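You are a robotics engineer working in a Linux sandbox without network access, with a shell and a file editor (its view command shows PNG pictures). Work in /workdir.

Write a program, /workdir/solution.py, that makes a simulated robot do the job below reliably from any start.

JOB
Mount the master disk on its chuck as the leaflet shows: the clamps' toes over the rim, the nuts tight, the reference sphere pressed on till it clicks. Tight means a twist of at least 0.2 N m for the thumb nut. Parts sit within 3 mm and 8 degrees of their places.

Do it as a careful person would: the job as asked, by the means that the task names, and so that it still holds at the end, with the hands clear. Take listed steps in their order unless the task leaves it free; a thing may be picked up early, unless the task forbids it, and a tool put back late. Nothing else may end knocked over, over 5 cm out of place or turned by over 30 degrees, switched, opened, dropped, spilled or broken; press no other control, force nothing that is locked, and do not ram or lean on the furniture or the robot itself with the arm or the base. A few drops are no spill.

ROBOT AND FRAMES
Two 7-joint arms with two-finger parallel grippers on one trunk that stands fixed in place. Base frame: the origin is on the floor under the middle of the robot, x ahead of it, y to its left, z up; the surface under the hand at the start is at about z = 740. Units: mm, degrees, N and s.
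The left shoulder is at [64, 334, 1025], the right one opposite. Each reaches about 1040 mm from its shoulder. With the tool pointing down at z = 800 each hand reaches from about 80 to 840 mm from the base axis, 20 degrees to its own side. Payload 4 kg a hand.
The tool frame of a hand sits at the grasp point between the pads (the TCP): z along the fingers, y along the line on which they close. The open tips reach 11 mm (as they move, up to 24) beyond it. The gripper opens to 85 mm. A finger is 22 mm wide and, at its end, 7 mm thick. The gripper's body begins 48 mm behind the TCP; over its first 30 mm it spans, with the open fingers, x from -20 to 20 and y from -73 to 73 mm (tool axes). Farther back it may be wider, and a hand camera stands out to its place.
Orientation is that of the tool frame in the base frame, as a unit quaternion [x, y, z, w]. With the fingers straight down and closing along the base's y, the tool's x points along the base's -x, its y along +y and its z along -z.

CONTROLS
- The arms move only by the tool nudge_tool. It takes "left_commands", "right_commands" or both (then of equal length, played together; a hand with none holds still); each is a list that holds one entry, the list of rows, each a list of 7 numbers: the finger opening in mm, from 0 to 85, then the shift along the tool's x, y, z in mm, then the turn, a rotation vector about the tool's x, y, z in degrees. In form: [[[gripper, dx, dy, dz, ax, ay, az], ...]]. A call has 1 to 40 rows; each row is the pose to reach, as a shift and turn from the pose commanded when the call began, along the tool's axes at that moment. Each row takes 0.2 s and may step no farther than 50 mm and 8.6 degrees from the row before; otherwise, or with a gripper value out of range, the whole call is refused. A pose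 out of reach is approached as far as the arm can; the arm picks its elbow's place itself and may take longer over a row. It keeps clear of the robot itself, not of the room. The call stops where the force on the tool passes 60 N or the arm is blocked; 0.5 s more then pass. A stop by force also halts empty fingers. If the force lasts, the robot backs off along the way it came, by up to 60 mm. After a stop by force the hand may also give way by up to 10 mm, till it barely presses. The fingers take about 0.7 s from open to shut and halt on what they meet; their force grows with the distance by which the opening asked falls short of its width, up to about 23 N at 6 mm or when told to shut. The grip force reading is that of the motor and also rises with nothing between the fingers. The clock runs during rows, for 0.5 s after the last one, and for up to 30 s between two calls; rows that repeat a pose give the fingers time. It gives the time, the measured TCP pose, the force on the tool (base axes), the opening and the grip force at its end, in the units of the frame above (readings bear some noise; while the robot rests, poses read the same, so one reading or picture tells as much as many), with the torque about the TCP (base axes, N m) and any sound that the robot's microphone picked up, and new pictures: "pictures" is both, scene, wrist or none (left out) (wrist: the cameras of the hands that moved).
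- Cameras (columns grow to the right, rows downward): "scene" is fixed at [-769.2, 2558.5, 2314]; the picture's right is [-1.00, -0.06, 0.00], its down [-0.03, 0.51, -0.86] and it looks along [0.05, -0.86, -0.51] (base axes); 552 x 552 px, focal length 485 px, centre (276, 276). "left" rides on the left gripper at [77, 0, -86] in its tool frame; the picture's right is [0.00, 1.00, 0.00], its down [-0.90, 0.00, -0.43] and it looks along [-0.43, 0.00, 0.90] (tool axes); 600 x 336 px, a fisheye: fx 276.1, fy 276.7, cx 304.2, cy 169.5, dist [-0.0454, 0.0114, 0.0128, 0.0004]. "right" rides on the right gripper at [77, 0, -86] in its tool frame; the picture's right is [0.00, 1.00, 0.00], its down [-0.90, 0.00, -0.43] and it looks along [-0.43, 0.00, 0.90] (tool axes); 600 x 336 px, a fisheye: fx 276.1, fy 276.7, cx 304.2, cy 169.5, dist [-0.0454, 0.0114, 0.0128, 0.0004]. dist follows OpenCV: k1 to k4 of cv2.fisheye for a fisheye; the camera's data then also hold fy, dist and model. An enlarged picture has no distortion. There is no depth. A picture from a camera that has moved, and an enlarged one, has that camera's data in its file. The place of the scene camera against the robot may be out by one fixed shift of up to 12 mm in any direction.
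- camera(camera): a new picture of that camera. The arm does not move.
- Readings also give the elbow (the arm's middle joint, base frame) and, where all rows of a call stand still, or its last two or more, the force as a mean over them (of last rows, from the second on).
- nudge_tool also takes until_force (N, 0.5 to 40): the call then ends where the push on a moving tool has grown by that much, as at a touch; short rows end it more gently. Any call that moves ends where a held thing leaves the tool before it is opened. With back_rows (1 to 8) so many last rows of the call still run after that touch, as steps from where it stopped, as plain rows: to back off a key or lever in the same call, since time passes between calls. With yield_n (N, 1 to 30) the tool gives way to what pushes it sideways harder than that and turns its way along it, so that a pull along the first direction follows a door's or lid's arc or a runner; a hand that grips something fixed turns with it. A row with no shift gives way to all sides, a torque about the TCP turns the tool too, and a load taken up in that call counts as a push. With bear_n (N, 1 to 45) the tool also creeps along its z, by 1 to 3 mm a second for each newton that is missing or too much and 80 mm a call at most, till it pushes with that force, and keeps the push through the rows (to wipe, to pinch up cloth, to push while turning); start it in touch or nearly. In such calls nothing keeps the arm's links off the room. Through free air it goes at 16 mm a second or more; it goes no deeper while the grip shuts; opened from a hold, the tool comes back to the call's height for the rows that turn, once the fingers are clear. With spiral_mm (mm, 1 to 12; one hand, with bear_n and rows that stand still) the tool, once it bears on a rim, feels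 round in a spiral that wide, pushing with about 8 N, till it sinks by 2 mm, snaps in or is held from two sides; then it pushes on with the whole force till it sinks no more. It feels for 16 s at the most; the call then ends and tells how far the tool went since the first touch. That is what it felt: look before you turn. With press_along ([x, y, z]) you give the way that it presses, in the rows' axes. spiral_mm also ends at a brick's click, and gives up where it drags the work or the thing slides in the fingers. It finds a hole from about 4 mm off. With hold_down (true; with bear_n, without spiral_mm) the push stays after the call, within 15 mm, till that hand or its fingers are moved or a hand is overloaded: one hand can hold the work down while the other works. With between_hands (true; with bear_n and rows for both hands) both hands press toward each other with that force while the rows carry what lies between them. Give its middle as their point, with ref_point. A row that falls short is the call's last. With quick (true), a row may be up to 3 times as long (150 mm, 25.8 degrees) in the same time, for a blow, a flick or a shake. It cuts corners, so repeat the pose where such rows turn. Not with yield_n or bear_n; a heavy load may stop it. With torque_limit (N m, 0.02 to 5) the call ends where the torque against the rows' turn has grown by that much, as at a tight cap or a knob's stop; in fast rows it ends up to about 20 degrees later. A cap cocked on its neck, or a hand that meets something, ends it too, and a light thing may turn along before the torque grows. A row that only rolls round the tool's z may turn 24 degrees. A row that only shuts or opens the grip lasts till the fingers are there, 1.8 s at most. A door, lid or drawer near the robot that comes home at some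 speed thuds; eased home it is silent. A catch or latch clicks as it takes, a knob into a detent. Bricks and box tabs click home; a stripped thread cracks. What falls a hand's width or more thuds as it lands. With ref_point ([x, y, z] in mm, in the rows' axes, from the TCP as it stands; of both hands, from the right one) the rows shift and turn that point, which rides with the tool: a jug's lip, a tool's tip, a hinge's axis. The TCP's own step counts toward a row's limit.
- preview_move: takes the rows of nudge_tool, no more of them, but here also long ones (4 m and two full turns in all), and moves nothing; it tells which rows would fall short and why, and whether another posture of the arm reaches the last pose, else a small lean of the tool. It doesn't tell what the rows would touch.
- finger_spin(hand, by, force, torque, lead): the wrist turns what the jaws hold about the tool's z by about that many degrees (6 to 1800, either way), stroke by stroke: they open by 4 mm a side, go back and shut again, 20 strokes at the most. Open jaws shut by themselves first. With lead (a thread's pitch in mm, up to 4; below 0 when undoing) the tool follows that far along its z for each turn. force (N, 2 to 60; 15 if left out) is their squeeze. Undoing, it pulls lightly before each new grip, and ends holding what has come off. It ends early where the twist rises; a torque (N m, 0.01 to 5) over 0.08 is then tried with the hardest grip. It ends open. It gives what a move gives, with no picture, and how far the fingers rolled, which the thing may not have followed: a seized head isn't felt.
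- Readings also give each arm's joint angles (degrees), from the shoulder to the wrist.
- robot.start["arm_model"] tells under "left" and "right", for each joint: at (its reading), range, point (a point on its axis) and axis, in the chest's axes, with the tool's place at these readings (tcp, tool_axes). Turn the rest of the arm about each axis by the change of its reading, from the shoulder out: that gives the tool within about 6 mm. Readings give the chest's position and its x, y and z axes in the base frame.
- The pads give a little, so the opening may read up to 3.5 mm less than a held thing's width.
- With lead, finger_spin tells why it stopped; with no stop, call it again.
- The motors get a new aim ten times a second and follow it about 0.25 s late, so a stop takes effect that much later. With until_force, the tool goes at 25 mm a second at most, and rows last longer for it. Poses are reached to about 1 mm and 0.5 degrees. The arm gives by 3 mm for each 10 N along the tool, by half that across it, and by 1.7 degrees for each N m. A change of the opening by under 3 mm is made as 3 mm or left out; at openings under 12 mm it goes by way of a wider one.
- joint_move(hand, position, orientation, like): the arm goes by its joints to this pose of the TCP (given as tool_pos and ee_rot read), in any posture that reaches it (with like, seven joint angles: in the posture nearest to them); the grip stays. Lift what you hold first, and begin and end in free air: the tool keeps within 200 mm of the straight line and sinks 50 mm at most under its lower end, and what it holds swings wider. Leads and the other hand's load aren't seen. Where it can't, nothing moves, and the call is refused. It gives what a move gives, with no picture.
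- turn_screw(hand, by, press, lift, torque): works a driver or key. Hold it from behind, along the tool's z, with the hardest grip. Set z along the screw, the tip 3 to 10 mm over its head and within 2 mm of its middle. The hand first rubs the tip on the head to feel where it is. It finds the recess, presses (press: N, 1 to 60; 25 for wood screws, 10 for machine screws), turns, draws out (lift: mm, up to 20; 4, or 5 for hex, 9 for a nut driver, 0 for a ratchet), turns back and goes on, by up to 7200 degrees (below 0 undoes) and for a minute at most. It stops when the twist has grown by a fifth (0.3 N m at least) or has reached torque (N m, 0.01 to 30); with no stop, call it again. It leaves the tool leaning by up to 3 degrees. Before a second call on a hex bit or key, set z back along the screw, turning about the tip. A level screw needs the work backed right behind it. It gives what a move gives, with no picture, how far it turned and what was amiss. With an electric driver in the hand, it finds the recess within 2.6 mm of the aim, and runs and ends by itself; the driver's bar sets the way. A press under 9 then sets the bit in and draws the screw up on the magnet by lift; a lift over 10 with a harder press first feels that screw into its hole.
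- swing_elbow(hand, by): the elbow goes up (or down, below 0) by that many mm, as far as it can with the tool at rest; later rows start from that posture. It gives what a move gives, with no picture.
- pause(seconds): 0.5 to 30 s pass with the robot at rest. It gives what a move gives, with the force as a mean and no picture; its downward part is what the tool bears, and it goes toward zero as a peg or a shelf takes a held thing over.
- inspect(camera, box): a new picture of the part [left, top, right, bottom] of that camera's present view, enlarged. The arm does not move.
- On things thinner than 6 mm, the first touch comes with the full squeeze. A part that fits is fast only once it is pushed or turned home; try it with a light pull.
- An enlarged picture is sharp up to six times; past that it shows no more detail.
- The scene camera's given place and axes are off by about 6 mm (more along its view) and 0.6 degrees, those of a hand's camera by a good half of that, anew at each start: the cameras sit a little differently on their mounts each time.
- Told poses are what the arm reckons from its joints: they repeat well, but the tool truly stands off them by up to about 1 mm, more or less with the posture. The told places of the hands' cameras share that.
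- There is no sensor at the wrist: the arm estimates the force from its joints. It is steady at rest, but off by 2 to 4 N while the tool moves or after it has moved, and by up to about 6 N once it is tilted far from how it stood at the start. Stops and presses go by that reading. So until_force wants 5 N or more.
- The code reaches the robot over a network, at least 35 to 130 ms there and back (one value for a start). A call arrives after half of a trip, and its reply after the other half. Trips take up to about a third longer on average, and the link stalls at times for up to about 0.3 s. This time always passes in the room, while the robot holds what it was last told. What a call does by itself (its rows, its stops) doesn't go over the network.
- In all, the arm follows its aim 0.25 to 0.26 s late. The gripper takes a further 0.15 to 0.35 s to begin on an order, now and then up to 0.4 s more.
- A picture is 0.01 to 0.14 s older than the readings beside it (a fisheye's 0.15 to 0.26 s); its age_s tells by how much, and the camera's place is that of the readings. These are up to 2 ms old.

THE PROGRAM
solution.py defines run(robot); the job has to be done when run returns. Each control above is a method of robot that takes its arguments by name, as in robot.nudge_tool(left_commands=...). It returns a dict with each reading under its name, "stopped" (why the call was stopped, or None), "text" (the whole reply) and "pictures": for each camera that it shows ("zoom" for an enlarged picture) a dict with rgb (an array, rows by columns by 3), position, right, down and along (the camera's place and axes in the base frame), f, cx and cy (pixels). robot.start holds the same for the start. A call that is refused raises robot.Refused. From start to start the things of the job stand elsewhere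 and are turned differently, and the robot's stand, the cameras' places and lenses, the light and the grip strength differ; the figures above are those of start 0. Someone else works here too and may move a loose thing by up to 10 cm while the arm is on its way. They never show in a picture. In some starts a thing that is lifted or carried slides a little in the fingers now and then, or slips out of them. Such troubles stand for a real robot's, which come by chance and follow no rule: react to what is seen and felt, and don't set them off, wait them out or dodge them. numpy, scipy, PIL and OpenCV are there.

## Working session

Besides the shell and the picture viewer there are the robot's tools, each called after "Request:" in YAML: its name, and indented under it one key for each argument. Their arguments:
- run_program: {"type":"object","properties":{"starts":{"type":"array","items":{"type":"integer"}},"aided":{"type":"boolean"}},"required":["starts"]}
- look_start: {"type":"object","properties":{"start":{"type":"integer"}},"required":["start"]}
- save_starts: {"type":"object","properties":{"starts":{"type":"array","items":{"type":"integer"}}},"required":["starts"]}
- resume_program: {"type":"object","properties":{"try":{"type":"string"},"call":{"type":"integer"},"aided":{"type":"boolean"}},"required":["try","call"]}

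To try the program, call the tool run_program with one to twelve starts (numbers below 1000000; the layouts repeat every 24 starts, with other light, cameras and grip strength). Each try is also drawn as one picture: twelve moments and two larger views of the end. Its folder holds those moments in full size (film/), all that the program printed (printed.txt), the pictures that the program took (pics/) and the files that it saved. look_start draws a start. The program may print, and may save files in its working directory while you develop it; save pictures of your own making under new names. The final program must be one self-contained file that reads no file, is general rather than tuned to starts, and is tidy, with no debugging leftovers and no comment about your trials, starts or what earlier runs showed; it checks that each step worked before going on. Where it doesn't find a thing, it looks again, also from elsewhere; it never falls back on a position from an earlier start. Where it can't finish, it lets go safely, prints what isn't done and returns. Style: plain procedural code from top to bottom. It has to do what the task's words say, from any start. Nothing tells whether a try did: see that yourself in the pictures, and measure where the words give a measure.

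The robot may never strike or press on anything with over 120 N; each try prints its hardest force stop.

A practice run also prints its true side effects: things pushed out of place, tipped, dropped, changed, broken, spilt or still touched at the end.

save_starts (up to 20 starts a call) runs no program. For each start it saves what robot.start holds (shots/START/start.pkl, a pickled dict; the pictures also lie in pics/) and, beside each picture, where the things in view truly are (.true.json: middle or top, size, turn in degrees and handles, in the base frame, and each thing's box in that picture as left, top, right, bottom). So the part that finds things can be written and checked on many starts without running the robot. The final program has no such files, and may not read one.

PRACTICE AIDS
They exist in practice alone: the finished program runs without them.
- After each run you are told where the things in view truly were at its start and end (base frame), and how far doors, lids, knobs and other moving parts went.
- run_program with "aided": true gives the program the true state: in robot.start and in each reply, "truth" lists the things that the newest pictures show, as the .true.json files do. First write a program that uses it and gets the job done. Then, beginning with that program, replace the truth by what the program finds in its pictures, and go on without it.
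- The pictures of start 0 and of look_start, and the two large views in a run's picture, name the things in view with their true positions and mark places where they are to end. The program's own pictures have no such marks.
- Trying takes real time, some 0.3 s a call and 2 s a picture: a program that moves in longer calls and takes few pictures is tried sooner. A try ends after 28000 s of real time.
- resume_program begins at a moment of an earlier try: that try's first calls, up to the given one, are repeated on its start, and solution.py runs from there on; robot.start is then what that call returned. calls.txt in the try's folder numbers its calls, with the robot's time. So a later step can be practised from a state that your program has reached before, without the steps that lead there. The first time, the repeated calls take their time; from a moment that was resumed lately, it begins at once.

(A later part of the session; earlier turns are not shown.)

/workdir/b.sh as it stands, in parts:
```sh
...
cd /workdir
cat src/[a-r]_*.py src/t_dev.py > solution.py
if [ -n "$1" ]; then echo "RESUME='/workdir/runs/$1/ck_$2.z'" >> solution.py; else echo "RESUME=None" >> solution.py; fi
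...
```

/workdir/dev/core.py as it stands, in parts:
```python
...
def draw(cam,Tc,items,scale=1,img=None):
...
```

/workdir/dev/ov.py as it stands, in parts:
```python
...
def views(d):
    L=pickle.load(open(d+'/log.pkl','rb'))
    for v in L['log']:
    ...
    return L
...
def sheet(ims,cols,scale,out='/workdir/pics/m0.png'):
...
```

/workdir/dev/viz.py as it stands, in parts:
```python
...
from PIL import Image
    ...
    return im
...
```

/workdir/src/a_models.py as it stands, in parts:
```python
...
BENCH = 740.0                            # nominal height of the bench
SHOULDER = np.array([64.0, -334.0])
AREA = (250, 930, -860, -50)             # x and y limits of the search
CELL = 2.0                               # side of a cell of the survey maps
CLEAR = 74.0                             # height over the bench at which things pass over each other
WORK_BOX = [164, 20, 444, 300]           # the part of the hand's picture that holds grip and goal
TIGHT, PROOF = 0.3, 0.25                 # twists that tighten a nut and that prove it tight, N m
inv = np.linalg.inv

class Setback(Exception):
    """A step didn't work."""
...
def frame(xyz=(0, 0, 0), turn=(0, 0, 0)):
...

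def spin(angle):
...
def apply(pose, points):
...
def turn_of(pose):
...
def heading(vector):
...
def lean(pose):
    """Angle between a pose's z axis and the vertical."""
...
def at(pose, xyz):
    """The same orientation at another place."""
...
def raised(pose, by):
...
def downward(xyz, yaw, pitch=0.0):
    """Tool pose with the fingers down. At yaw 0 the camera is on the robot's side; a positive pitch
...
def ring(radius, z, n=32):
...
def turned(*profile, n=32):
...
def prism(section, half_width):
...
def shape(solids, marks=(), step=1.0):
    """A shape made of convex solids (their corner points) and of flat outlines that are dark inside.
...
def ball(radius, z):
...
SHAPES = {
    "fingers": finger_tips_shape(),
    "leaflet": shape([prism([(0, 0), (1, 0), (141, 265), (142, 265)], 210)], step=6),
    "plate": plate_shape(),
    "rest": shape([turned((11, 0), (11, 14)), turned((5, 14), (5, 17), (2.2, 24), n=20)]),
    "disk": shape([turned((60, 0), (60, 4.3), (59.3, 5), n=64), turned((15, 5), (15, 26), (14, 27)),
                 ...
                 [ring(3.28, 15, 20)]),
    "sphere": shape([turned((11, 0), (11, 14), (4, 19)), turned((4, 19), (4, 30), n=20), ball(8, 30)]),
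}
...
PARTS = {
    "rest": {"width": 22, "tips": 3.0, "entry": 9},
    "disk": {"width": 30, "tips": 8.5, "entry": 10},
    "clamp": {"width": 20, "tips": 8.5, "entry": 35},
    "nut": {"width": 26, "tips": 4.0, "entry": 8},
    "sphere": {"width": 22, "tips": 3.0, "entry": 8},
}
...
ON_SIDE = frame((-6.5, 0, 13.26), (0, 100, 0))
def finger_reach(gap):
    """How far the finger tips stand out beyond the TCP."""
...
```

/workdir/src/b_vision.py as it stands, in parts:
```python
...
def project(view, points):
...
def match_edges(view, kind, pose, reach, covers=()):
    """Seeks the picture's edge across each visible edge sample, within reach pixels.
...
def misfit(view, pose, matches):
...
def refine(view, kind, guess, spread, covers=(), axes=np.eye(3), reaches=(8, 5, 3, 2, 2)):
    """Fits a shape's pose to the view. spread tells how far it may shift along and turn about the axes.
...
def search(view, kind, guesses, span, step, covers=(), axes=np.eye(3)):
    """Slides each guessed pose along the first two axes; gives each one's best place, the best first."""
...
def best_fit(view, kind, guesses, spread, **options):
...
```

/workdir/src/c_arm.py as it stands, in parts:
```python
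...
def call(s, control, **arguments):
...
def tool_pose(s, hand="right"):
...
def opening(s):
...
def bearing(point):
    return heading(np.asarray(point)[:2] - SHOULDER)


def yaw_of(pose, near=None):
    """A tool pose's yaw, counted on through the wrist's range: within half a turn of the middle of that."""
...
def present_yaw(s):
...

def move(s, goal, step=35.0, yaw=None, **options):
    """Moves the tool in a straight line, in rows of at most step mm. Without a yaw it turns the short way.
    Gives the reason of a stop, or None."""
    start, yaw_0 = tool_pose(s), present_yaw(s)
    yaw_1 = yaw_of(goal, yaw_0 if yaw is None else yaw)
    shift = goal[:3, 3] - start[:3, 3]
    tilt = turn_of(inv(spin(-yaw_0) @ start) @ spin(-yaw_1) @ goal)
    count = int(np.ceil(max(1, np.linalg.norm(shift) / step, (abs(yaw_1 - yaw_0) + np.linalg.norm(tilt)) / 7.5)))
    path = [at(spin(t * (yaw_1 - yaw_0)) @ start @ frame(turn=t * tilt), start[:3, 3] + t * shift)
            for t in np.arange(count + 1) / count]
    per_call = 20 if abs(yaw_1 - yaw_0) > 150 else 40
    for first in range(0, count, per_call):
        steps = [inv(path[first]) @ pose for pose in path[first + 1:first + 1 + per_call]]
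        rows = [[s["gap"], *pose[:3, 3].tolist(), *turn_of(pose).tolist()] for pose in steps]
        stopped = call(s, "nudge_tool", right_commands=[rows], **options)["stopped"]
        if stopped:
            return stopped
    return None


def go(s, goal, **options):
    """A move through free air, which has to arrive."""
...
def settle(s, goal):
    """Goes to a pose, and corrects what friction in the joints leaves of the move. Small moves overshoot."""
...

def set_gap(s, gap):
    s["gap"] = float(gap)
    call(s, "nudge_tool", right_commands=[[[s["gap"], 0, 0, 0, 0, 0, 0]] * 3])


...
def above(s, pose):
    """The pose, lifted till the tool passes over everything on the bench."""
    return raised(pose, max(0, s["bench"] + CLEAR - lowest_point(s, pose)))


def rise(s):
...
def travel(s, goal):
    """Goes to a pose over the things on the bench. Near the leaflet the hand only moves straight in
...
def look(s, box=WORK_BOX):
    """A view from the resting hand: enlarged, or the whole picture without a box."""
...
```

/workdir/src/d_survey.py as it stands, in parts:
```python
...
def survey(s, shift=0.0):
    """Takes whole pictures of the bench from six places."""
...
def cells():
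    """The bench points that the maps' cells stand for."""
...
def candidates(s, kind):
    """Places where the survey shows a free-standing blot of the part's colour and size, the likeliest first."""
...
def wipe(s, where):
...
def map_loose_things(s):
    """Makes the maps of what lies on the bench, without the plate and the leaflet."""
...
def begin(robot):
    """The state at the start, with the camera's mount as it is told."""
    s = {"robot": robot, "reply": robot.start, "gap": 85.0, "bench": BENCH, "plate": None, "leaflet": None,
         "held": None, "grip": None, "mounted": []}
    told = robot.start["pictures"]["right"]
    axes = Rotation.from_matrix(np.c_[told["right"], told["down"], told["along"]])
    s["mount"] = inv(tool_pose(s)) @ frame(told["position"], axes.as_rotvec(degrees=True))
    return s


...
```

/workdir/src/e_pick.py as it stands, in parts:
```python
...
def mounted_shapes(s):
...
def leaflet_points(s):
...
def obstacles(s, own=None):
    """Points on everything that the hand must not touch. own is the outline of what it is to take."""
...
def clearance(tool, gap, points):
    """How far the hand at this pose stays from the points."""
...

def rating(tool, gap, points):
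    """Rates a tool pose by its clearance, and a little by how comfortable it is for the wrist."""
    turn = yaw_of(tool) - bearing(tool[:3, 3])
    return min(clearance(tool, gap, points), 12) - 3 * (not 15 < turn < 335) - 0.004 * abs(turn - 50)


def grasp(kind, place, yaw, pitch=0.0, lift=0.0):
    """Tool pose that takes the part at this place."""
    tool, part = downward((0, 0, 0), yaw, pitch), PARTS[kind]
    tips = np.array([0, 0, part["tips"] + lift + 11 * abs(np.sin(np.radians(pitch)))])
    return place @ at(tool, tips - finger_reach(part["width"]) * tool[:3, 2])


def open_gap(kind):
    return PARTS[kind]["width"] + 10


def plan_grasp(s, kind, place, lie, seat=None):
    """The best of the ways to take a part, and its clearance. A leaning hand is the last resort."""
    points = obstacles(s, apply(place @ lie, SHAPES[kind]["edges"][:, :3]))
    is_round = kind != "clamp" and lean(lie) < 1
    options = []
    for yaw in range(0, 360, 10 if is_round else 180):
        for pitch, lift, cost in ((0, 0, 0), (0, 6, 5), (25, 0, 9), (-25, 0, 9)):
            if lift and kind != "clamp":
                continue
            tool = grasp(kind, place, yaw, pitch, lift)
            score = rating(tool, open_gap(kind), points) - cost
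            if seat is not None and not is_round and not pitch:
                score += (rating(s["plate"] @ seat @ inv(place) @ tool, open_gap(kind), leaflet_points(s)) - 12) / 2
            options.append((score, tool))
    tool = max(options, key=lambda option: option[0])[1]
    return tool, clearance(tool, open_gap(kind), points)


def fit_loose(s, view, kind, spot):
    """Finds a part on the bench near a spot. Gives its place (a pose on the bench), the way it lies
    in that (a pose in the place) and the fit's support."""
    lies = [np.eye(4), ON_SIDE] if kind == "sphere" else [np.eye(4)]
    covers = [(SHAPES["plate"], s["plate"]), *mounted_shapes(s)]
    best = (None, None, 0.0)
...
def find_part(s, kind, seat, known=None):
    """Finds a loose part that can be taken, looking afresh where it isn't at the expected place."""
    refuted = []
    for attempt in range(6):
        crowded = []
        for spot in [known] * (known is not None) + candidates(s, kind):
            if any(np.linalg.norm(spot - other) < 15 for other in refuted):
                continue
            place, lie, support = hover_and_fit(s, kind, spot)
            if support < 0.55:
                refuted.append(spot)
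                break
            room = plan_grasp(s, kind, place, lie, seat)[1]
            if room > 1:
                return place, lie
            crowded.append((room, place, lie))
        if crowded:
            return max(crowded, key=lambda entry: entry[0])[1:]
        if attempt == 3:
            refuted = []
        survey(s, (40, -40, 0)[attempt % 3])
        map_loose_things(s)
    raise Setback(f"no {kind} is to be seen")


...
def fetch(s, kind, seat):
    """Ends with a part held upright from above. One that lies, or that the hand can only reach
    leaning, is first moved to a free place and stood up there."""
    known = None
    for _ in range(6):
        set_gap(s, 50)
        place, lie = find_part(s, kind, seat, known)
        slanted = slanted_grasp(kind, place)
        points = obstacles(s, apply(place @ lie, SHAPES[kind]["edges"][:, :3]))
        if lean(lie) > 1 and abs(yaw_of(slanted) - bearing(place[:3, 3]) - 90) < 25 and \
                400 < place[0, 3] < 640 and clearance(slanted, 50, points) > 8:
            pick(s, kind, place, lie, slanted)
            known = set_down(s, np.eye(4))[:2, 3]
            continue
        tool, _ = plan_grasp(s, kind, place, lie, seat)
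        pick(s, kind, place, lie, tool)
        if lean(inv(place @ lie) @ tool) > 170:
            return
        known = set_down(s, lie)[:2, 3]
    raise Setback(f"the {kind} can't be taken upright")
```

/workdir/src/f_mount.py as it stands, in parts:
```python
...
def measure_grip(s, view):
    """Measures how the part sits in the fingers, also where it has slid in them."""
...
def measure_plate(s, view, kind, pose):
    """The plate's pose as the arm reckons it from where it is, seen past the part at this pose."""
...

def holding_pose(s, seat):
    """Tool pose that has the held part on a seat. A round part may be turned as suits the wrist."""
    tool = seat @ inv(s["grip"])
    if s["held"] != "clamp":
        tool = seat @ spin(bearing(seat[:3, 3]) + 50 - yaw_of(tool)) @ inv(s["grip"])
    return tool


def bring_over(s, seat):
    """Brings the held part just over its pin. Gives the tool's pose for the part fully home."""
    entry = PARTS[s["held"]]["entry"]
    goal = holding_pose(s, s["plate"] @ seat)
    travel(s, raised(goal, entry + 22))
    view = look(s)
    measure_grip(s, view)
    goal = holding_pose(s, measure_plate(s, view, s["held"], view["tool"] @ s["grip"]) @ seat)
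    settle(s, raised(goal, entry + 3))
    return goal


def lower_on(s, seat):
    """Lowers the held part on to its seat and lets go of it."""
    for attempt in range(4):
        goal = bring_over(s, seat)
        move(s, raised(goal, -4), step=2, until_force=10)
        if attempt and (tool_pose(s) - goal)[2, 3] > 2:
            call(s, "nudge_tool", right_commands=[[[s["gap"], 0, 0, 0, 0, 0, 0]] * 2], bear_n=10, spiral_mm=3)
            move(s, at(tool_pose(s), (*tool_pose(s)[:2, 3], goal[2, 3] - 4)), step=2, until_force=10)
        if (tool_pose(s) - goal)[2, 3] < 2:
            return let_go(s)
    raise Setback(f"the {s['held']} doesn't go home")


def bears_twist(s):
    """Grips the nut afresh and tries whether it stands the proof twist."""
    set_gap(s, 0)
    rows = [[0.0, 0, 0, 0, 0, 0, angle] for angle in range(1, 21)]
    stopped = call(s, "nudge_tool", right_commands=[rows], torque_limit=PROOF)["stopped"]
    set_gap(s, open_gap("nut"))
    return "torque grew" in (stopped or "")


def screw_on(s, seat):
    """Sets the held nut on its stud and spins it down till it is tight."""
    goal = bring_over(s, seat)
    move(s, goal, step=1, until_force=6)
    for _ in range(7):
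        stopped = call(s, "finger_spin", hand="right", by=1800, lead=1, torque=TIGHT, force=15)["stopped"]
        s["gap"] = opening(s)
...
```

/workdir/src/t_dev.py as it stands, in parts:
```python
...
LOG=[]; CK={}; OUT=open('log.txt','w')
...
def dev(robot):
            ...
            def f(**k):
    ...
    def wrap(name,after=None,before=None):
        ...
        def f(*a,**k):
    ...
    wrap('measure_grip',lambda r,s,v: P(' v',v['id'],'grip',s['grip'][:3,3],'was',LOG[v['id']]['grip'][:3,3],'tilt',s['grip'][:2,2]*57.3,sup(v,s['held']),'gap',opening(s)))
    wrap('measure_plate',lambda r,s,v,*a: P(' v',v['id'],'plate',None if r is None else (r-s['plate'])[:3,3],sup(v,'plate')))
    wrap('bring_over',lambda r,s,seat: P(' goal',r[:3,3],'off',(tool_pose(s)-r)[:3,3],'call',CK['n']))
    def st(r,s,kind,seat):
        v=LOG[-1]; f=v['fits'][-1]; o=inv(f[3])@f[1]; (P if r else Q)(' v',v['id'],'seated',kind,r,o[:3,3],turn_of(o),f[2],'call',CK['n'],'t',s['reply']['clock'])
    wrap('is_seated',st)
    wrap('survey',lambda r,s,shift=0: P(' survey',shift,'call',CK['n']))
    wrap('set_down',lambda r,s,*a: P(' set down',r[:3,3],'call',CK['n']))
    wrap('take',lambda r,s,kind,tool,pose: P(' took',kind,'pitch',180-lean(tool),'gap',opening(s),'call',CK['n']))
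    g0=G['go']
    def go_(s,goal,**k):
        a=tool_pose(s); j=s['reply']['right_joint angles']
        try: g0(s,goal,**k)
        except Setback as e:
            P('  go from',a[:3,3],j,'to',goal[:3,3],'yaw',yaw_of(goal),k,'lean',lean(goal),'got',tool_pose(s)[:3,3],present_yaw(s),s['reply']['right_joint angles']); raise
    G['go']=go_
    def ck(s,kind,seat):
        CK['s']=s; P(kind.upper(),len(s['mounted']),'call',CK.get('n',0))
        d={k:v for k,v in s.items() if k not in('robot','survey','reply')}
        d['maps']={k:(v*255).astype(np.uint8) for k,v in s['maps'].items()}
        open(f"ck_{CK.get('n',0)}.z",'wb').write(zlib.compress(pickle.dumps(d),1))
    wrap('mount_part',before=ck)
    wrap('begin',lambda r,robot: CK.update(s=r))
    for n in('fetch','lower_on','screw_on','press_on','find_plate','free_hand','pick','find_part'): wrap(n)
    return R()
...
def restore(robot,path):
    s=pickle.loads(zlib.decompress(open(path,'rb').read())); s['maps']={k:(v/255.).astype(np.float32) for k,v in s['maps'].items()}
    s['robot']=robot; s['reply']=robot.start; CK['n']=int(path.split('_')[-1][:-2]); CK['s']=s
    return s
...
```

```bash
cd /workdir; cat > dev/n1.py <<'E'
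exec(open('/workdir/dev/ov.py').read().split("if __name__")[0])
ims=[]
for run,ids in (('019_start4',(48,49,50)),('019_start1',(42,43,44))):
    L=views('/workdir/runs/'+run)
    for i in ids:
        v=L['log'][i]; f=[f for f in v['fits'] if f[0]=='nut']
        p=f[0][1] if v['held'] else max(f,key=lambda x:x[2])[1]
        c=project(v,apply(p,(0,0,10))); r=22*v['f']/np.linalg.norm(p[:3,3]-v['eye'][:3,3])
        k=4; im=draw(v,[('nut',p)],scale=k,gamma=1.0)
        x0,y0=((c-r)*k).astype(int); w=int(2*r*k)
        ims.append(cv2.resize(im[y0:y0+w,x0:x0+w],(440,440),interpolation=cv2.INTER_AREA))
sheet(ims,3,1)
E
python3 dev/n1.py
```

```text
(no output)
```

View /workdir/pics/m0.png

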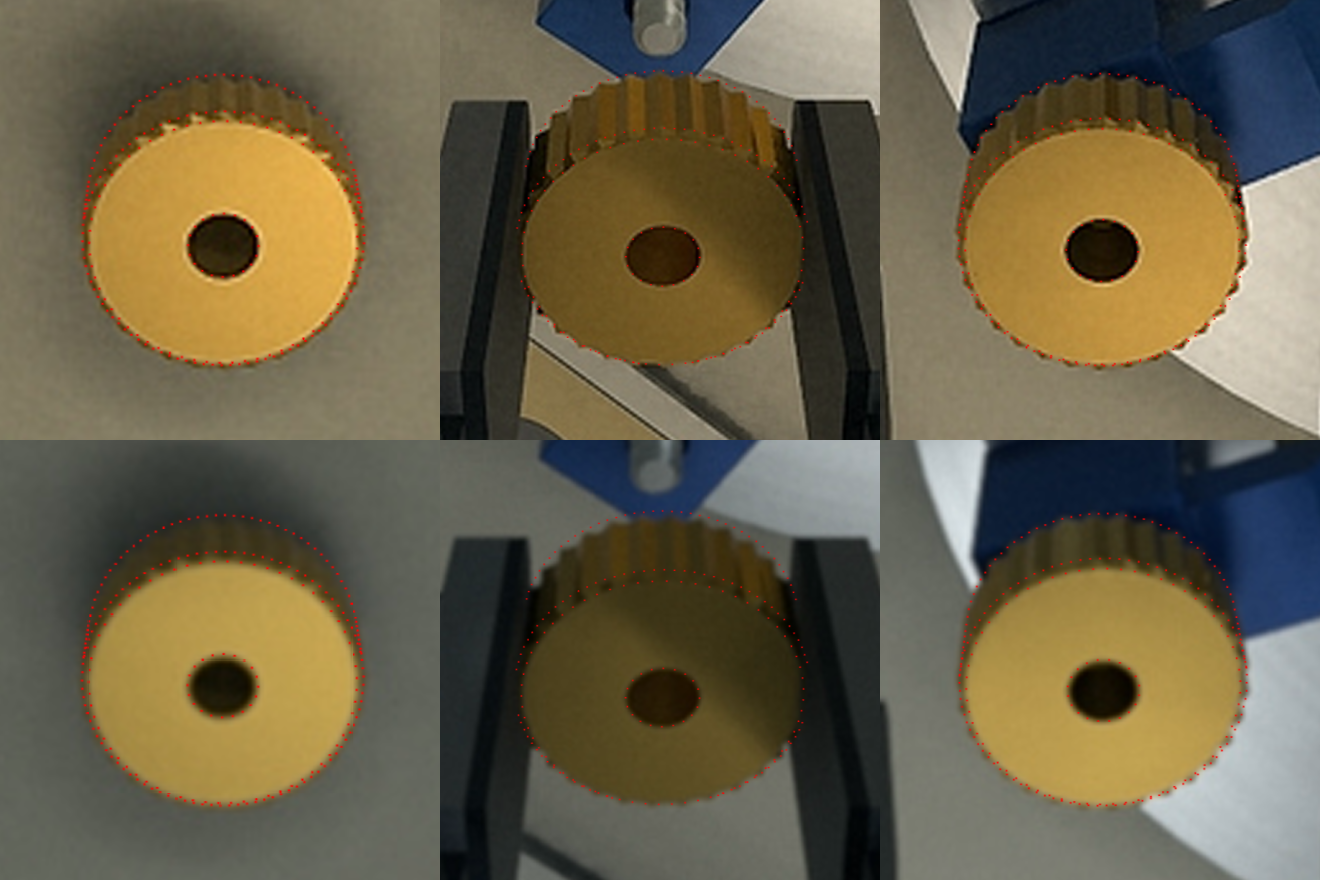

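```bash
cd /workdir; cat > dev/n2.py <<'E'
exec(open('/workdir/dev/ov.py').read().split("if __name__")[0])
import itertools
def cases(kind,runs):
    out=[]
    for run in runs:
        L=views(run)
        for v in L['log']:
            f=[f for f in v['fits'] if f[0]==kind]
            if not f: continue
            if v['held']==kind: out.append((v,f[0][3],'held'))
            else:
                b=max(f,key=lambda x:x[2])
                if b[2]>0.55: out.append((v,b[1],'free'))
    return out
def score(kind,C):
    r={'held':[],'free':[]}; d={'held':[],'free':[]}
    for v,p,t in C:
        q,sup=refine(v,kind,p,(1.5,1.5,0.1,0.3,0.3,0.01 if kind!='clamp' else 2)); r[t].append(sup)
        q2,_=refine(v,kind,q,(5,5,5,0.3,0.3,0.01 if kind!='clamp' else 2),reaches=(2,2,2)); d[t].append(q2[2,3]-q[2,3])
    return ' '.join(f"{t} sup {np.mean(r[t]):.2f} min {np.min(r[t]):.2f} dz {np.mean(d[t]):.1f}±{np.std(d[t]):.1f} |" for t in r)
if __name__=='__main__':
    runs=glob.glob('/workdir/runs/01[59]_*')+glob.glob('/workdir/runs/020_*')
    C=cases('nut',runs); print(len(C),'old',score('nut',C))
    for rb,rt,h in [(12.6,12.35,3.28),(12.6,12.25,3.28),(12.6,12.45,3.28),(12.75,12.35,3.28),(12.5,12.35,3.28),(12.6,12.35,3.2),(12.6,12.35,3.36)]:
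        SHAPES['nut']=shape([turned((rb,5),(rt,15)),turned((8,0),(8,5),n=24)],[ring(h,15,20)])
        print(rb,rt,h,score('nut',C))
    C=cases('rest',runs); print(len(C),'old',score('rest',C))
    for r,r2,r3 in [(10.85,5,2.2),(10.7,5,2.2),(10.85,4.8,2.2),(10.85,5,2.0)]:
        SHAPES['rest']=shape([turned((r, 0), (r, 14)), turned((r2, 14), (r2, 17), (r3, 24), n=20)])
        print(r,r2,r3,score('rest',C))
    for k in('clamp','disk'):
        C=cases(k,runs); print(k,len(C),score(k,C))
E
python3 dev/n2.py
```

```text
24 old held sup 0.73 min 0.63 dz -0.7±0.3 | free sup 0.75 min 0.60 dz -0.3±0.7 |
12.6 12.35 3.28 held sup 0.86 min 0.77 dz 0.4±0.2 | free sup 0.86 min 0.48 dz 1.3±0.6 |
12.6 12.25 3.28 held sup 0.84 min 0.75 dz 1.0±0.3 | free sup 0.85 min 0.47 dz 2.1±0.5 |
12.6 12.45 3.28 held sup 0.87 min 0.79 dz -0.1±0.2 | free sup 0.86 min 0.46 dz 0.6±0.7 |
12.75 12.35 3.28 held sup 0.89 min 0.83 dz 0.2±0.3 | free sup 0.89 min 0.50 dz 1.0±0.7 |
12.5 12.35 3.28 held sup 0.82 min 0.70 dz 0.5±0.2 | free sup 0.83 min 0.45 dz 1.5±0.6 |
12.6 12.35 3.2 held sup 0.86 min 0.77 dz 0.5±0.3 | free sup 0.86 min 0.47 dz 1.4±0.6 |
12.6 12.35 3.36 held sup 0.86 min 0.77 dz 0.4±0.2 | free sup 0.85 min 0.48 dz 1.3±0.6 |
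58 old held sup 0.71 min 0.53 dz -1.9±0.7 | free sup 0.84 min 0.58 dz -2.1±0.8 |
10.85 5 2.2 held sup 0.80 min 0.59 dz -1.0±0.7 | free sup 0.88 min 0.68 dz -0.4±0.8 |
10.7 5 2.2 held sup 0.85 min 0.75 dz -0.1±0.7 | free sup 0.88 min 0.70 dz 1.3±0.8 |
10.85 4.8 2.2 held sup 0.78 min 0.62 dz -0.9±0.7 | free sup 0.91 min 0.73 dz -0.3±0.8 |
10.85 5 2.0 held sup 0.81 min 0.67 dz -1.0±0.7 | free sup 0.88 min 0.69 dz -0.4±0.8 |
clamp 58 held sup 0.76 min 0.63 dz -0.7±0.5 | free sup 0.88 min 0.76 dz -1.0±0.7 |
disk 16 held sup 0.76 min 0.58 dz 0.1±0.2 | free sup 0.79 min 0.74 dz -0.0±0.1 |
```

```bash
cd /workdir; cat > dev/n3.py <<'E'
exec(open('/workdir/dev/n2.py').read().split("if __name__=='__main__':\n    runs")[0])
from multiprocessing import Pool
MOD={'nut':(lambda p:shape([turned((p[0],p[3]),(p[1],15)),turned((8,0),(8,5),n=24)],[ring(p[2],15,20)]),[12.8,12.45,3.28,5]),
'rest':(lambda p:shape([turned((p[0], 0), (p[1], 14)), turned((p[2], 14), (p[2], p[4]), (p[3], 24), n=20)]),[10.75,10.75,4.85,2.2,17]),
'clamp':(lambda p:shape([prism([(-p[0], 0), (p[0], 0), (p[0], p[2]), (-p[0], p[2])], p[1]),prism([(-p[0], 19), (-p[4], 19), (-p[4], p[5]), (-p[6], p[2]), (-p[0], p[2])], p[3])],[ring(p[7], p[2], 20)]),[10.9,9.93,26.8,8,28,22,23,3.55]),
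'disk':(lambda p:shape([turned((60, 0), (60, p[0]), (p[1], 5), n=64), turned((p[2], 5), (p[2], p[3]), (p[4], 27)),turned((p[5], 27), (p[5], 33), (p[6], 35), n=20)]),[4.3,59.3,15,26,14,4,2.65]),
'sphere':(lambda p:shape([turned((p[0], 0), (p[0], p[1]), (p[2], p[3])), turned((p[2], p[3]), (p[2], 30), n=20), ball(p[4], p[5])]),[11,14,4,19,8,30])}
def opt(kind):
    C=cases(kind,RUNS)[::STEP.get(kind,1)]; mk,p=MOD[kind]; p=list(p)
    def f(p):
        SHAPES[kind]=mk(p); t=0
        for v,q,_ in C:
            q,_=refine(v,kind,q,(1.5,1.5,0.1,0.3,0.3,0.01 if kind not in('clamp',) else 2),reaches=(3,2))
            m=match_edges(v,kind,q,2); t+=m[3]@np.exp(-(misfit(v,q,m)/0.9)**2)/m[4]
        return t/len(C)
    best=b0=f(p)
    for st in (0.2,0.2,0.1):
        for i in range(len(p)):
            for sg in (1,-1):
                q=list(p); q[i]=round(q[i]+sg*st,2); v=f(q)
                if v>best+0.001: best,p=v,q; break
    SHAPES[kind]=mk(p)
    return f"{kind} {len(C)} {b0:.3f}->{best:.3f} {p} {score(kind,C)}"
STEP={'rest':2,'clamp':2}
RUNS=sum([glob.glob('/workdir/runs/'+a) for a in sys.argv[1].split(',')],[])
with Pool(4) as P_: print(*P_.map(opt,sys.argv[2:]),sep='\n')
E
nproc; time python3 dev/n3.py '01[59]_*' nut rest clamp disk
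```

```text
2
nut 20 0.766->0.785 [12.8, 12.45, 3.18, 5.3] held sup 0.92 min 0.87 dz -0.0±0.4 | free sup 0.92 min 0.81 dz 0.3±0.5 |
rest 29 0.733->0.768 [10.65, 10.85, 4.85, 2.1, 16.6] held sup 0.84 min 0.78 dz -0.4±0.6 | free sup 0.93 min 0.89 dz 0.1±0.6 |
clamp 29 0.682->0.737 [10.9, 9.73, 26.8, 8, 27.7, 22, 22.8, 3.55] held sup 0.83 min 0.77 dz -0.4±0.2 | free sup 0.89 min 0.70 dz 0.2±0.5 |
disk 16 0.633->0.691 [4.4, 59.7, 14.9, 25.8, 14, 3.9, 2.85] held sup 0.81 min 0.74 dz -0.1±0.2 | free sup 0.88 min 0.84 dz -0.1±0.1 |
real	0m49.513s
user	1m25.576s
sys	0m1.182s
```

```bash
cd /workdir; python3 - <<'E'
def sub(f,a,b):
    t=open(f).read(); assert t.count(a)==1,(f,a,t.count(a)); open(f,'w').write(t.replace(a,b))
A='src/a_models.py'
t=open(A).read()
i=t.index('    "rest": shape('); j=t.index('    "sphere": shape(')
t=t[:i]+'''    "rest": shape([turned((10.7, 0), (10.85, 14)), turned((4.85, 14), (4.85, 16.6), (2.1, 24), n=20)]),
    "disk": shape([turned((60, 0), (60, 4.4), (59.7, 5), n=64), turned((14.9, 5), (14.9, 25.8), (14, 27)),
                   turned((3.9, 27), (3.9, 33), (2.85, 35), n=20)]),
    "clamp": shape([prism([(-10.9, 0), (10.9, 0), (10.9, 26.8), (-10.9, 26.8)], 9.75),
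                    prism([(-10.9, 19), (-27.7, 19), (-27.7, 22), (-22.8, 26.8), (-10.9, 26.8)], 8)],
                   [ring(3.55, 26.8, 20)]),
    "nut": shape([turned((12.8, 5.2), (12.45, 15)), turned((8, 0), (8, 5.2), n=24)], [ring(3.2, 15, 20)]),
'''+t[j:]
open(A,'w').write(t)
sub(A,'''SHOULDER = np.array([64.0, -334.0])
''','''SHOULDER = np.array([60.0, -333.0, 1025.0])
WRIST = 310.0                            # from the TCP back to the middle of the wrist
REACH = (265.0, 718.0)                   # comfortable distances of the wrist from the shoulder
''')
sub(A,'''CLEAR = 74.0                             # height over the bench at which things pass over each other
''','')
sub(A,'''TIGHT, PROOF = 0.3, 0.25                 # twists that tighten a nut and that prove it tight, N m
''','''TIGHT = 0.27                             # twist that a nut has to stand, N m
STROKE = 112.0                           # one turning stroke on a nut
''')
sub(A,'''    "clamp": {"width": 20, "tips": 8.5, "entry": 35},''','''    "clamp": {"width": 20, "tips": 8.5, "entry": 35, "ends": (-28, 11)},''')
sub(A,'''    "sphere": {"width": 22, "tips": 3.0, "entry": 8},''','''    "sphere": {"width": 22, "tips": 3.0, "entry": 8, "ends": (-7.5, 31)},''')
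C='src/c_arm.py'
sub(C,'''    return heading(np.asarray(point)[:2] - SHOULDER)
''','''    return heading(np.asarray(point)[:2] - SHOULDER[:2])


def overreach(tool):
    """How far a tool pose takes the wrist out of its comfortable reach."""
    distance = np.linalg.norm(apply(tool, (0, 0, -WRIST)) - SHOULDER)
    return max(0, REACH[0] - distance, distance - REACH[1])
''')
t=open(C).read()
i=t.index('def move('); j=t.index('def go(')
t=t[:i]+'''def follow(s, path, **options):
    """Moves the tool from where it is through these poses. Gives the reason of a stop, or None."""
    origin = tool_pose(s)
    for first in range(0, len(path), 20):
        steps = [inv(origin) @ pose for pose in path[first:first + 20]]
        rows = [[s["gap"], *step[:3, 3].tolist(), *turn_of(step).tolist()] for step in steps]
        stopped = call(s, "nudge_tool", right_commands=[rows], **options)["stopped"]
        if stopped:
            return stopped
        origin = origin @ steps[-1]
    return None


def move(s, goal, step=35.0, yaw=None, **options):
    """Moves the tool in a straight line, in rows of at most step mm. Without a yaw it turns the short way."""
    start, yaw_0 = tool_pose(s), present_yaw(s)
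    yaw_1 = yaw_of(goal, yaw_0 if yaw is None else yaw)
    shift = goal[:3, 3] - start[:3, 3]
    tilt = turn_of(inv(spin(-yaw_0) @ start) @ spin(-yaw_1) @ goal)
    count = int(np.ceil(max(1, np.linalg.norm(shift) / step, (abs(yaw_1 - yaw_0) + np.linalg.norm(tilt)) / 7.5)))
    return follow(s, [at(spin(t * (yaw_1 - yaw_0)) @ start @ frame(turn=t * tilt), start[:3, 3] + t * shift)
                      for t in np.arange(1, count + 1) / count], **options)


'''+t[j:]
t=t.replace('s["bench"] + CLEAR -','s["bench"] + s["clear"] -')
t=t.replace('''def set_gap(s, gap):''','''def lower(s, goal, force):
    """Lowers the tool toward a pose with at most this force, up to three times. Gives the height that is left."""
    for _ in range(3):
        pose = tool_pose(s)
        move(s, raised(goal, -3), step=max(1.5, (pose - goal)[2, 3] / 15), until_force=force)
        left = (tool_pose(s) - goal)[2, 3]
        if left < 2:
            break
    return left


def set_gap(s, gap):''')
open(C,'w').write(t)
sub('src/d_survey.py','''"held": None, "grip": None, "mounted": []}''','''"clear": 74.0, "held": None, "grip": None, "lie": None, "mounted": []}''')

P='src/e_pick.py'
t=open(P).read()
i=t.index('def rating(')
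t=t[:i]+'''def rating(tool, gap, points):
    """Rates a tool pose by its clearance, and by how well the arm and the wrist reach it. 0 is the best."""
    turn, room = yaw_of(tool) - bearing(tool[:3, 3]), clearance(tool, gap, points)
    return min(room - 8, 0) + 2 * min(room - 1, 0) - 1.5 * max(overreach(tool), overreach(raised(tool, 65))) - \\
        3 * (not 15 < turn < 335) - 0.004 * abs(turn - 50)


def is_round(kind, lie):
    return kind != "clamp" and lean(lie) < 1


def grasp(spot, yaw, pitch, width):
    """Tool pose that has the shut finger tips down to a spot. Leaning pads have their lower corner on it."""
    tool = downward((0, 0, 0), yaw, pitch)
    off_centre = np.clip(pitch / 5, -6, 6)
    height = 5 + (6 - abs(off_centre)) * abs(np.sin(np.radians(pitch)))
    return spot @ at(tool, (0, 0, height) - apply(tool, (off_centre, 0, finger_reach(width) - 5)))


def standing_grasp(kind, place):
    """Tool pose that takes a lying part so that a swing of the wrist stands it up."""
    return grasp(place @ frame((10, 0, 3.2)), 180, 45, PARTS[kind]["width"])


def holding_pose(kind, grip, seat):
    """Tool pose that has a part on a seat. A round part is turned as suits the wrist."""
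    tool = seat @ inv(grip)
    if kind == "clamp":
        return tool
    turn = 180 + STROKE / 2 if kind == "nut" else 50
    return seat @ spin(bearing(seat[:3, 3]) + turn - yaw_of(tool)) @ inv(grip)


def seat_rating(s, kind, grip, seat):
    """Rates a grip by how well the hand can mount the part with it."""
    seat = s["plate"] @ seat
    tools = [holding_pose(kind, grip, seat)]
    if kind == "nut":
        tools.append(seat @ spin(-STROKE) @ inv(seat) @ tools[0])
    return min(rating(tool, 40, leaflet_points(s)) for tool in tools)


def plan_grasp(s, kind, place, lie, seat):
    """The best way to take a part. Its "lie" tells how the part has to be set down next, or is None if
    it can be mounted in this grip."""
    part, points = PARTS[kind], obstacles(s, apply(place @ lie, SHAPES[kind]["edges"][:, :3]))
    grips = [(0, yaw, part["width"]) for yaw in range(0, 360, 15 if is_round(kind, lie) else 180)]
    if not is_round(kind, lie):
        grips += [(np.mean(part["ends"]), yaw, np.ptp(part["ends"])) for yaw in (90, 270)]
    plans = []
    for middle, yaw, width in grips:
        for pitch in (0, 10, -10, 18, -18, 28, -28, 40, -40, -50):
            for lift in (0, 6) if kind == "clamp" else (0,):
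                tool = grasp(place @ frame((middle, 0, part["tips"] + lift)), yaw, pitch, width)
                if overreach(tool) > 25:
                    continue
                score = rating(tool, width + 10, points) - abs(pitch) / 6 - lift / 2 - 4 * (width != part["width"])
                plans.append({"tool": tool, "width": width, "lie": lie, "score": score - 7})
                if lean(lie) < 1 and width == part["width"] and abs(pitch) < 20:
                    score += seat_rating(s, kind, inv(tool) @ place, seat)
                    plans.append({"tool": tool, "width": width, "lie": None, "score": score})
    tool = standing_grasp(kind, place)
    if lean(lie) > 1 and abs(yaw_of(tool) - bearing(place[:3, 3]) - 90) < 30 and place[0, 3] > 400:
        plans.append({"tool": tool, "width": part["width"], "lie": np.eye(4), "score": rating(tool, 40, points)})
    if not plans:
        raise Setback(f"the {kind} is out of reach")
    return max(plans, key=lambda plan: plan["score"])


def fit_loose(s, view, kind, spot):
    """Finds a part on the bench near a spot. Gives its place (a pose on the bench), the way it lies
    in that (a pose in the place) and the fit's support."""
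    lies = [np.eye(4), ON_SIDE] if kind == "sphere" else [np.eye(4)]
    covers = [(SHAPES["plate"], s["plate"]), *mounted_shapes(s)]
    best = (None, None, 0.0)
    for lie in lies:
        heights = (0, 4, 8) if kind == "disk" else (0,)
        guesses = [frame((*spot[:2], s["bench"] + height), (0, 0, yaw)) @ lie
                   for height in heights for yaw in range(0, 360, 360 if is_round(kind, lie) else 10)]
        spread = (4, 4, 4, 6, 6, 0.01) if kind == "disk" else (4, 4, 0.4, 0.3, 0.3, 0.01 if is_round(kind, lie) else 8)
        pose, support = best_fit(view, kind, search(view, kind, guesses, 20, 1.25, covers)[:3], spread, covers=covers,
                                 reaches=(20, 14, 8, 5, 3, 2, 2) if kind == "disk" else (6, 4, 3, 2, 2))
        if support > best[2]:
            best = (pose @ inv(lie), lie, support)
    return best


def hover(s, point, pitches=(0, 12, 24, 36, 45)):
    """Points the hand at a point from above, leaning no more than it has to."""
    points, poses = leaflet_points(s), []
    for pitch in pitches:
        for turn in (50, 20, 90, 310):
            pose = downward(point, bearing(point) + turn, pitch)
            poses.append(pose @ frame((0, 0, (above(s, pose) - pose)[2, 3] / pose[2, 2])))
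    travel(s, max(poses, key=lambda pose: min(clearance(pose, 50, points), 15) - overreach(pose)))


def find_part(s, kind, seat, known):
    """Finds a loose part and a way to take it, looking afresh where it isn't at the expected place."""
    refuted = []
    for attempt in range(6):
        found = []
        for spot in known + candidates(s, kind):
            if any(np.linalg.norm(spot - other) < 15 for other in refuted):
                continue
            hover(s, np.r_[spot, s["bench"] + 10])
            place, lie, support = fit_loose(s, look(s), kind, spot)
            if support < 0.55:
                refuted.append(spot)
                break
            found.append((place, lie, plan_grasp(s, kind, place, lie, seat)))
            if found[-1][2]["score"] > -22:
                break
        if found:
            return max(found, key=lambda entry: entry[2]["score"])
        if attempt == 3:
            refuted = []
        survey(s, (40, -40, 0)[attempt % 3])
        map_loose_things(s)
    raise Setback(f"no {kind} is to be seen")


def pick(s, kind, place, lie, plan):
    """Takes a part as planned, after a last look from close by, and lifts it."""
    travel(s, above(s, plan["tool"]))
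    seen, seen_lie, support = fit_loose(s, look(s), kind, place[:3, 3])
    if is_round(kind, lie) and seen is not None:
        seen = seen @ spin(heading(place[:3, 0]) - heading(seen[:3, 0]))
    if support < 0.55 or lean(seen_lie) != lean(lie) or np.linalg.norm((inv(place) @ seen - np.eye(4))[:3] * (30, 30, 30, 1)) > 8:
        raise Setback(f"the {kind} isn't where it was")
    tool, pose = seen @ inv(place) @ plan["tool"], seen @ lie
    set_gap(s, plan["width"] + 10)
    go(s, raised(tool, 30), step=15)
    if lower(s, raised(tool, 3), 10) > 0:
        raise Setback(f"the fingers met something above the {kind}")
    set_gap(s, 0)
    if not -4.5 < opening(s) - plan["width"] < 2:
        set_gap(s, plan["width"] + 10)
        raise Setback(f"the fingers didn't close on the {kind}")
    s["held"], s["grip"], s["lie"] = kind, inv(tool_pose(s)) @ pose, lie if plan["lie"] is None else plan["lie"]
    s["grip"][1, 3] = (inv(tool) @ pose)[1, 3]
    wipe(s, KDTree(apply(pose, SHAPES[kind]["edges"][:, :3])[:, :2]).query(cells(), distance_upper_bound=15)[0] < 12)
    rise(s)


def free_place(s):
    """The place on the bench that leaves most room to set the held part down and to take it again."""
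    kind, lie, points = s["held"], s["lie"], obstacles(s)
    spots = np.array([(x, y) for x in range(420, 641, 20) for y in range(-700, -199, 20)])
    room = KDTree(points[:, :2]).query(spots)[0] - (45 if kind == "disk" else 0)
    merits = np.minimum(room, 100) - np.linalg.norm(spots - (500, -560), axis=1) / 10
    options = []
    for i in np.argsort(-merits)[:30:3]:
        for turn in range(0, 360, 45) if is_round(kind, lie) and lean(s["grip"]) > 135 else (-90, -75, -105):
            place = frame((*spots[i], s["bench"]), (0, 0, bearing(spots[i]) + turn))
            tools = [place @ lie @ inv(s["grip"])] + ([standing_grasp(kind, place)] if lean(lie) > 1 else [])
            options.append((min(rating(tool, 60, points) for tool in tools) + merits[i] / 10, place))
    return max(options, key=lambda option: option[0])[1]


def let_go(s):
    s["held"] = None
    set_gap(s, opening(s) + 12)
    rise(s)


def set_down(s):
    """Sets the held part down at a free place, and gives that."""
    place = free_place(s)
    goal = place @ s["lie"] @ inv(s["grip"])
    travel(s, raised(goal, 12))
    lower(s, goal, 6)
    let_go(s)
    return place


def fetch(s, kind, seat):
    """Ends with a part in a grip that can mount it. A part that lies on its side, or that the hand
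    reaches badly, is first moved to a free place and stood up there."""
    known = []
    for _ in range(6):
        set_gap(s, 50)
        place, lie, plan = find_part(s, kind, seat, known)
        pick(s, kind, place, lie, plan)
        if plan["lie"] is None:
            return
        known = [set_down(s)[:2, 3]]
    raise Setback(f"the {kind} can't be taken upright")


'''
open(P,'w').write(t)

F='src/f_mount.py'
t=open(F).read()
t=t[:t.index('def holding_pose')]+'''def bring_over(s, seat):
    """Brings the held part just over its pin. Gives the tool's pose for the part fully home."""
    kind, entry = s["held"], PARTS[s["held"]]["entry"]
    travel(s, raised(holding_pose(kind, s["grip"], s["plate"] @ seat), entry + 22))
    view = look(s)
    measure_grip(s, view)
    goal = holding_pose(kind, s["grip"], measure_plate(s, view, kind, view["tool"] @ s["grip"]) @ seat)
    settle(s, raised(goal, entry + 3))
    return goal


def lower_on(s, seat):
    """Lowers the held part on to its seat and lets go of it."""
    for attempt in range(4):
        goal = bring_over(s, seat)
        left = lower(s, goal, 10)
        if attempt and left > 2:
            call(s, "nudge_tool", right_commands=[[[s["gap"], 0, 0, 0, 0, 0, 0]] * 2], bear_n=10, spiral_mm=3)
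            left = lower(s, at(tool_pose(s), (*tool_pose(s)[:2, 3], goal[2, 3])), 10)
        if left < 2:
            return let_go(s)
    raise Setback(f"the {s['held']} doesn't go home")


def helix(stud, tool, start, end, step):
    """Tool poses that turn clockwise about a stud, from one angle to another, following the thread."""
    angles = np.linspace(start, end, 2 + int(abs(end - start) / step))[1:]
    return [stud @ frame((0, 0, -angle / 360), (0, 0, -angle)) @ inv(stud) @ tool for angle in angles]


def start_thread(s, seat):
    """Sets the held nut on its stud and gives it a first stroke, till it stands a light pull.
    Gives the stud's pose and the tool's pose at the stroke's start."""
    for _ in range(4):
        goal = bring_over(s, seat)
        stud, height = goal @ s["grip"], lower(s, raised(goal, 6), 6) + 6
        if 4 < height < 9.5:
            tool = raised(goal, height - 1.2)
            follow(s, helix(stud, tool, 0, STROKE, 6))
            if move(s, raised(tool_pose(s), 6), step=1, until_force=7):
                return stud, raised(tool, 1)
    raise Setback("the nut doesn't take the thread")


def screw_on(s, seat):
    """Screws the held nut down, stroke by stroke, till it stands the twist in a fresh grip."""
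    stud, top = start_thread(s, seat)
    s["held"], turned, resisted = None, 0.0, False
    for _ in range(36):
        set_gap(s, PARTS["nut"]["width"] + 9)
        angle = yaw_of(top) - yaw_of(tool_pose(s), yaw_of(top))
        turned += angle
        tool = raised(top, -min(turned / 360, 6.5))
        follow(s, helix(stud, tool, angle, 0, 7.5))
        set_gap(s, 0)
        if opening(s) < PARTS["nut"]["width"] - 4:
            raise Setback("the nut has left its stud")
        path = helix(stud, tool, 0, 15, 1) if resisted else helix(stud, tool, 0, STROKE, 6)
        proving, resisted = resisted, "torque grew" in (follow(s, path, torque_limit=TIGHT) or "")
        if proving and resisted:
            return let_go(s)
    raise Setback("the nut doesn't come tight")


def press_on(s, seat):
    """Presses the held sphere on to the hub till it clicks."""
    for _ in range(4):
        goal = bring_over(s, seat)
        for force in (10, 22, 35):
            move(s, raised(goal, -1 - 0.3 * force), step=1.5, until_force=force)
            if "click" in s["reply"]["text"]:
                return let_go(s)
    raise Setback("the sphere doesn't click")


def is_seated(s, kind, seat):
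    """Looks at a slant whether a part sits on its seat."""
    hover(s, apply(s["plate"] @ seat, (0, 0, 15)), (15, 25))
    view = look(s)
    target = measure_plate(s, view, kind, s["plate"] @ seat) @ seat
    covers = [(SHAPES["plate"], s["plate"]), *mounted_shapes(s)]
    spread = (0.3, 0.3, 4, 1, 1, 3 if kind == "clamp" else 0.01)
    pose, support = best_fit(view, kind, [raised(target, dz) for dz in (0, 3, 6)], spread, covers=covers)
    off = inv(target) @ pose
    return support > 0.5 and np.linalg.norm(off[:3, 3]) < 1.8 and np.linalg.norm(turn_of(off)) < 5


'''
open(F,'w').write(t)
sub('src/g_run.py','set_down(s, np.eye(4))','set_down(s)')
sub('src/g_run.py','''    for attempt in range(6):
        try:''','''    if kind == "sphere":
        s["clear"] = 108.0
    for attempt in range(6):
        try:''')
D='src/t_dev.py'
sub(D,'''wrap('take',lambda r,s,kind,tool,pose: P(' took',kind,'pitch',180-lean(tool),'gap',opening(s),'call',CK['n']))''','''wrap('pick',lambda r,s,kind,place,lie,plan: P(' took',kind,'gap',opening(s),'call',CK['n']))
    wrap('plan_grasp',lambda r,s,kind,place,lie,seat: P(' plan','pitch',round(np.degrees(np.arcsin(-r['tool'][2,0]))),'turn',round(yaw_of(r['tool'])-bearing(r['tool'][:3,3])),'w',r['width'],'then',None if r['lie'] is None else round(lean(r['lie'])),'score',float(r['score'])))
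    wrap('lower',lambda r,s,goal,f: P('  lower left',r,(tool_pose(s)-goal)[:2,3]))''')
sub(D,"v=LOG[-1]; f=v['fits'][-1]; o=inv(f[3])@f[1];","v=LOG[-1]; f=max(v['fits'][-3:],key=lambda f:f[2]); o=inv(v['fits'][-3][3])@f[1];")
sub(D,"'free_hand','pick',","'free_hand','start_thread',")
sub(D,"s['robot']=robot;","s.setdefault('clear',74.); s['robot']=robot;")
E
./b.sh 019_start4 302
```

```text
(no output)
```

Request:
resume_program:
  try: "019_start4"
  call: 302
  aided: true

```text
start 4: the program crashed; ended at 1970 s after 707 calls; force stops 0; side effects: dc disk is still touched; dc sphere is still touched; picture: runs/021_start4/film.png
truly, at the start (base frame, mm): chuck plate middle [674.0, -412.0, 765.0], turned -82.0 degrees; disk rest middle [518.0, -185.0, 752.0], turned 46.0 degrees; disk rest middle [472.0, -257.0, 752.0], turned -103.0 degrees; disk rest middle [570.0, -238.0, 752.0], turned 94.0 degrees; master disk middle [715.0, -175.0, 765.0], turned 176.0 degrees; toe clamp middle [445.0, -366.0, 753.0], turned 157.0 degrees; toe clamp middle [526.0, -281.0, 753.0], turned -76.0 degrees; toe clamp middle [689.0, -603.0, 753.0], turned 144.0 degrees; thumb nut middle [549.0, -614.0, 747.0], turned -124.0 degrees; thumb nut middle [661.0, -676.0, 747.0], turned -75.0 degrees; thumb nut middle [409.0, -603.0, 747.0], turned -43.0 degrees; reference sphere middle [407.0, -488.0, 750.0], turned 121.0 degrees; slotted holder middle [550.0, -50.0, 757.0], turned -90.0 degrees; gold flat middle [598.0, 35.0, 768.0], turned -90.0 degrees; blue lens middle [636.0, 35.0, 768.0], turned -90.0 degrees; slotted holder middle [620.0, -50.0, 757.0], turned -90.0 degrees
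truly, at the end (base frame, mm): chuck plate middle [674.0, -412.0, 765.0], turned -82.0 degrees; disk rest middle [699.0, -352.0, 768.0], turned 33.0 degrees; disk rest middle [714.0, -464.0, 768.0], turned -137.0 degrees; disk rest middle [609.0, -421.0, 768.0], turned 86.0 degrees; master disk middle [674.0, -413.0, 787.0], turned 137.0 degrees; toe clamp middle [630.0, -354.0, 769.0], turned 128.0 degrees; toe clamp middle [746.0, -403.0, 769.0], turned 8.0 degrees; toe clamp middle [646.0, -479.0, 769.0], turned -112.0 degrees; thumb nut middle [643.0, -487.0, 790.0], turned 72.0 degrees; thumb nut middle [624.0, -348.0, 790.0], turned -71.0 degrees; thumb nut middle [754.0, -401.0, 790.0], turned -31.0 degrees; reference sphere middle [674.0, -413.0, 816.0], turned -31.0 degrees; leaflet middle [919.0, -400.0, 873.0], turned -90.0 degrees; disk pad middle [668.0, -175.0, 744.0], turned 97.0 degrees; slotted holder middle [690.0, -50.0, 757.0], turned -90.0 degrees; slotted holder middle [620.0, -50.0, 757.0], turned -90.0 degrees
  ! 514 press_on the sphere doesn't click
  ! 611 press_on the sphere doesn't click
  ! 709 press_on the sphere doesn't click
  ! 811 press_on the sphere doesn't click
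  ! 911 press_on the sphere doesn't click
  ! 1009 press_on the sphere doesn't click
Traceback (most recent call last):
  File "solution.py", line 1148, in run
    for kind,seat in STEPS[len(s['mounted']):]: mount_part(s,kind,seat)
                                                ~~~~~~~~~~^^^^^^^^^^^^^
  File "solution.py", line 1089, in f
    try: r=f0(*a,**k)
           ~~^^^^^^^^
  File "solution.py", line 1047, in mount_part
    raise trouble
  File "solution.py", line 1040, in mount_part
    {"nut": screw_on, "sphere": press_on}.get(kind, lower_on)(s, seat)
    ~~~~~~~~~~~~~~~~~~~~~~~~~~~~~~~~~~~~~~~~~~~~~~~~~~~~~~~~~^^^^^^^^^
  File "solution.py", line 1089, in f
    try: r=f0(*a,**k)
           ~~^^^^^^^^
  File "solution.py", line 1002, in press_on
    raise Setback("the sphere doesn't click")
<run_path>.Setback: the sphere doesn't click
```

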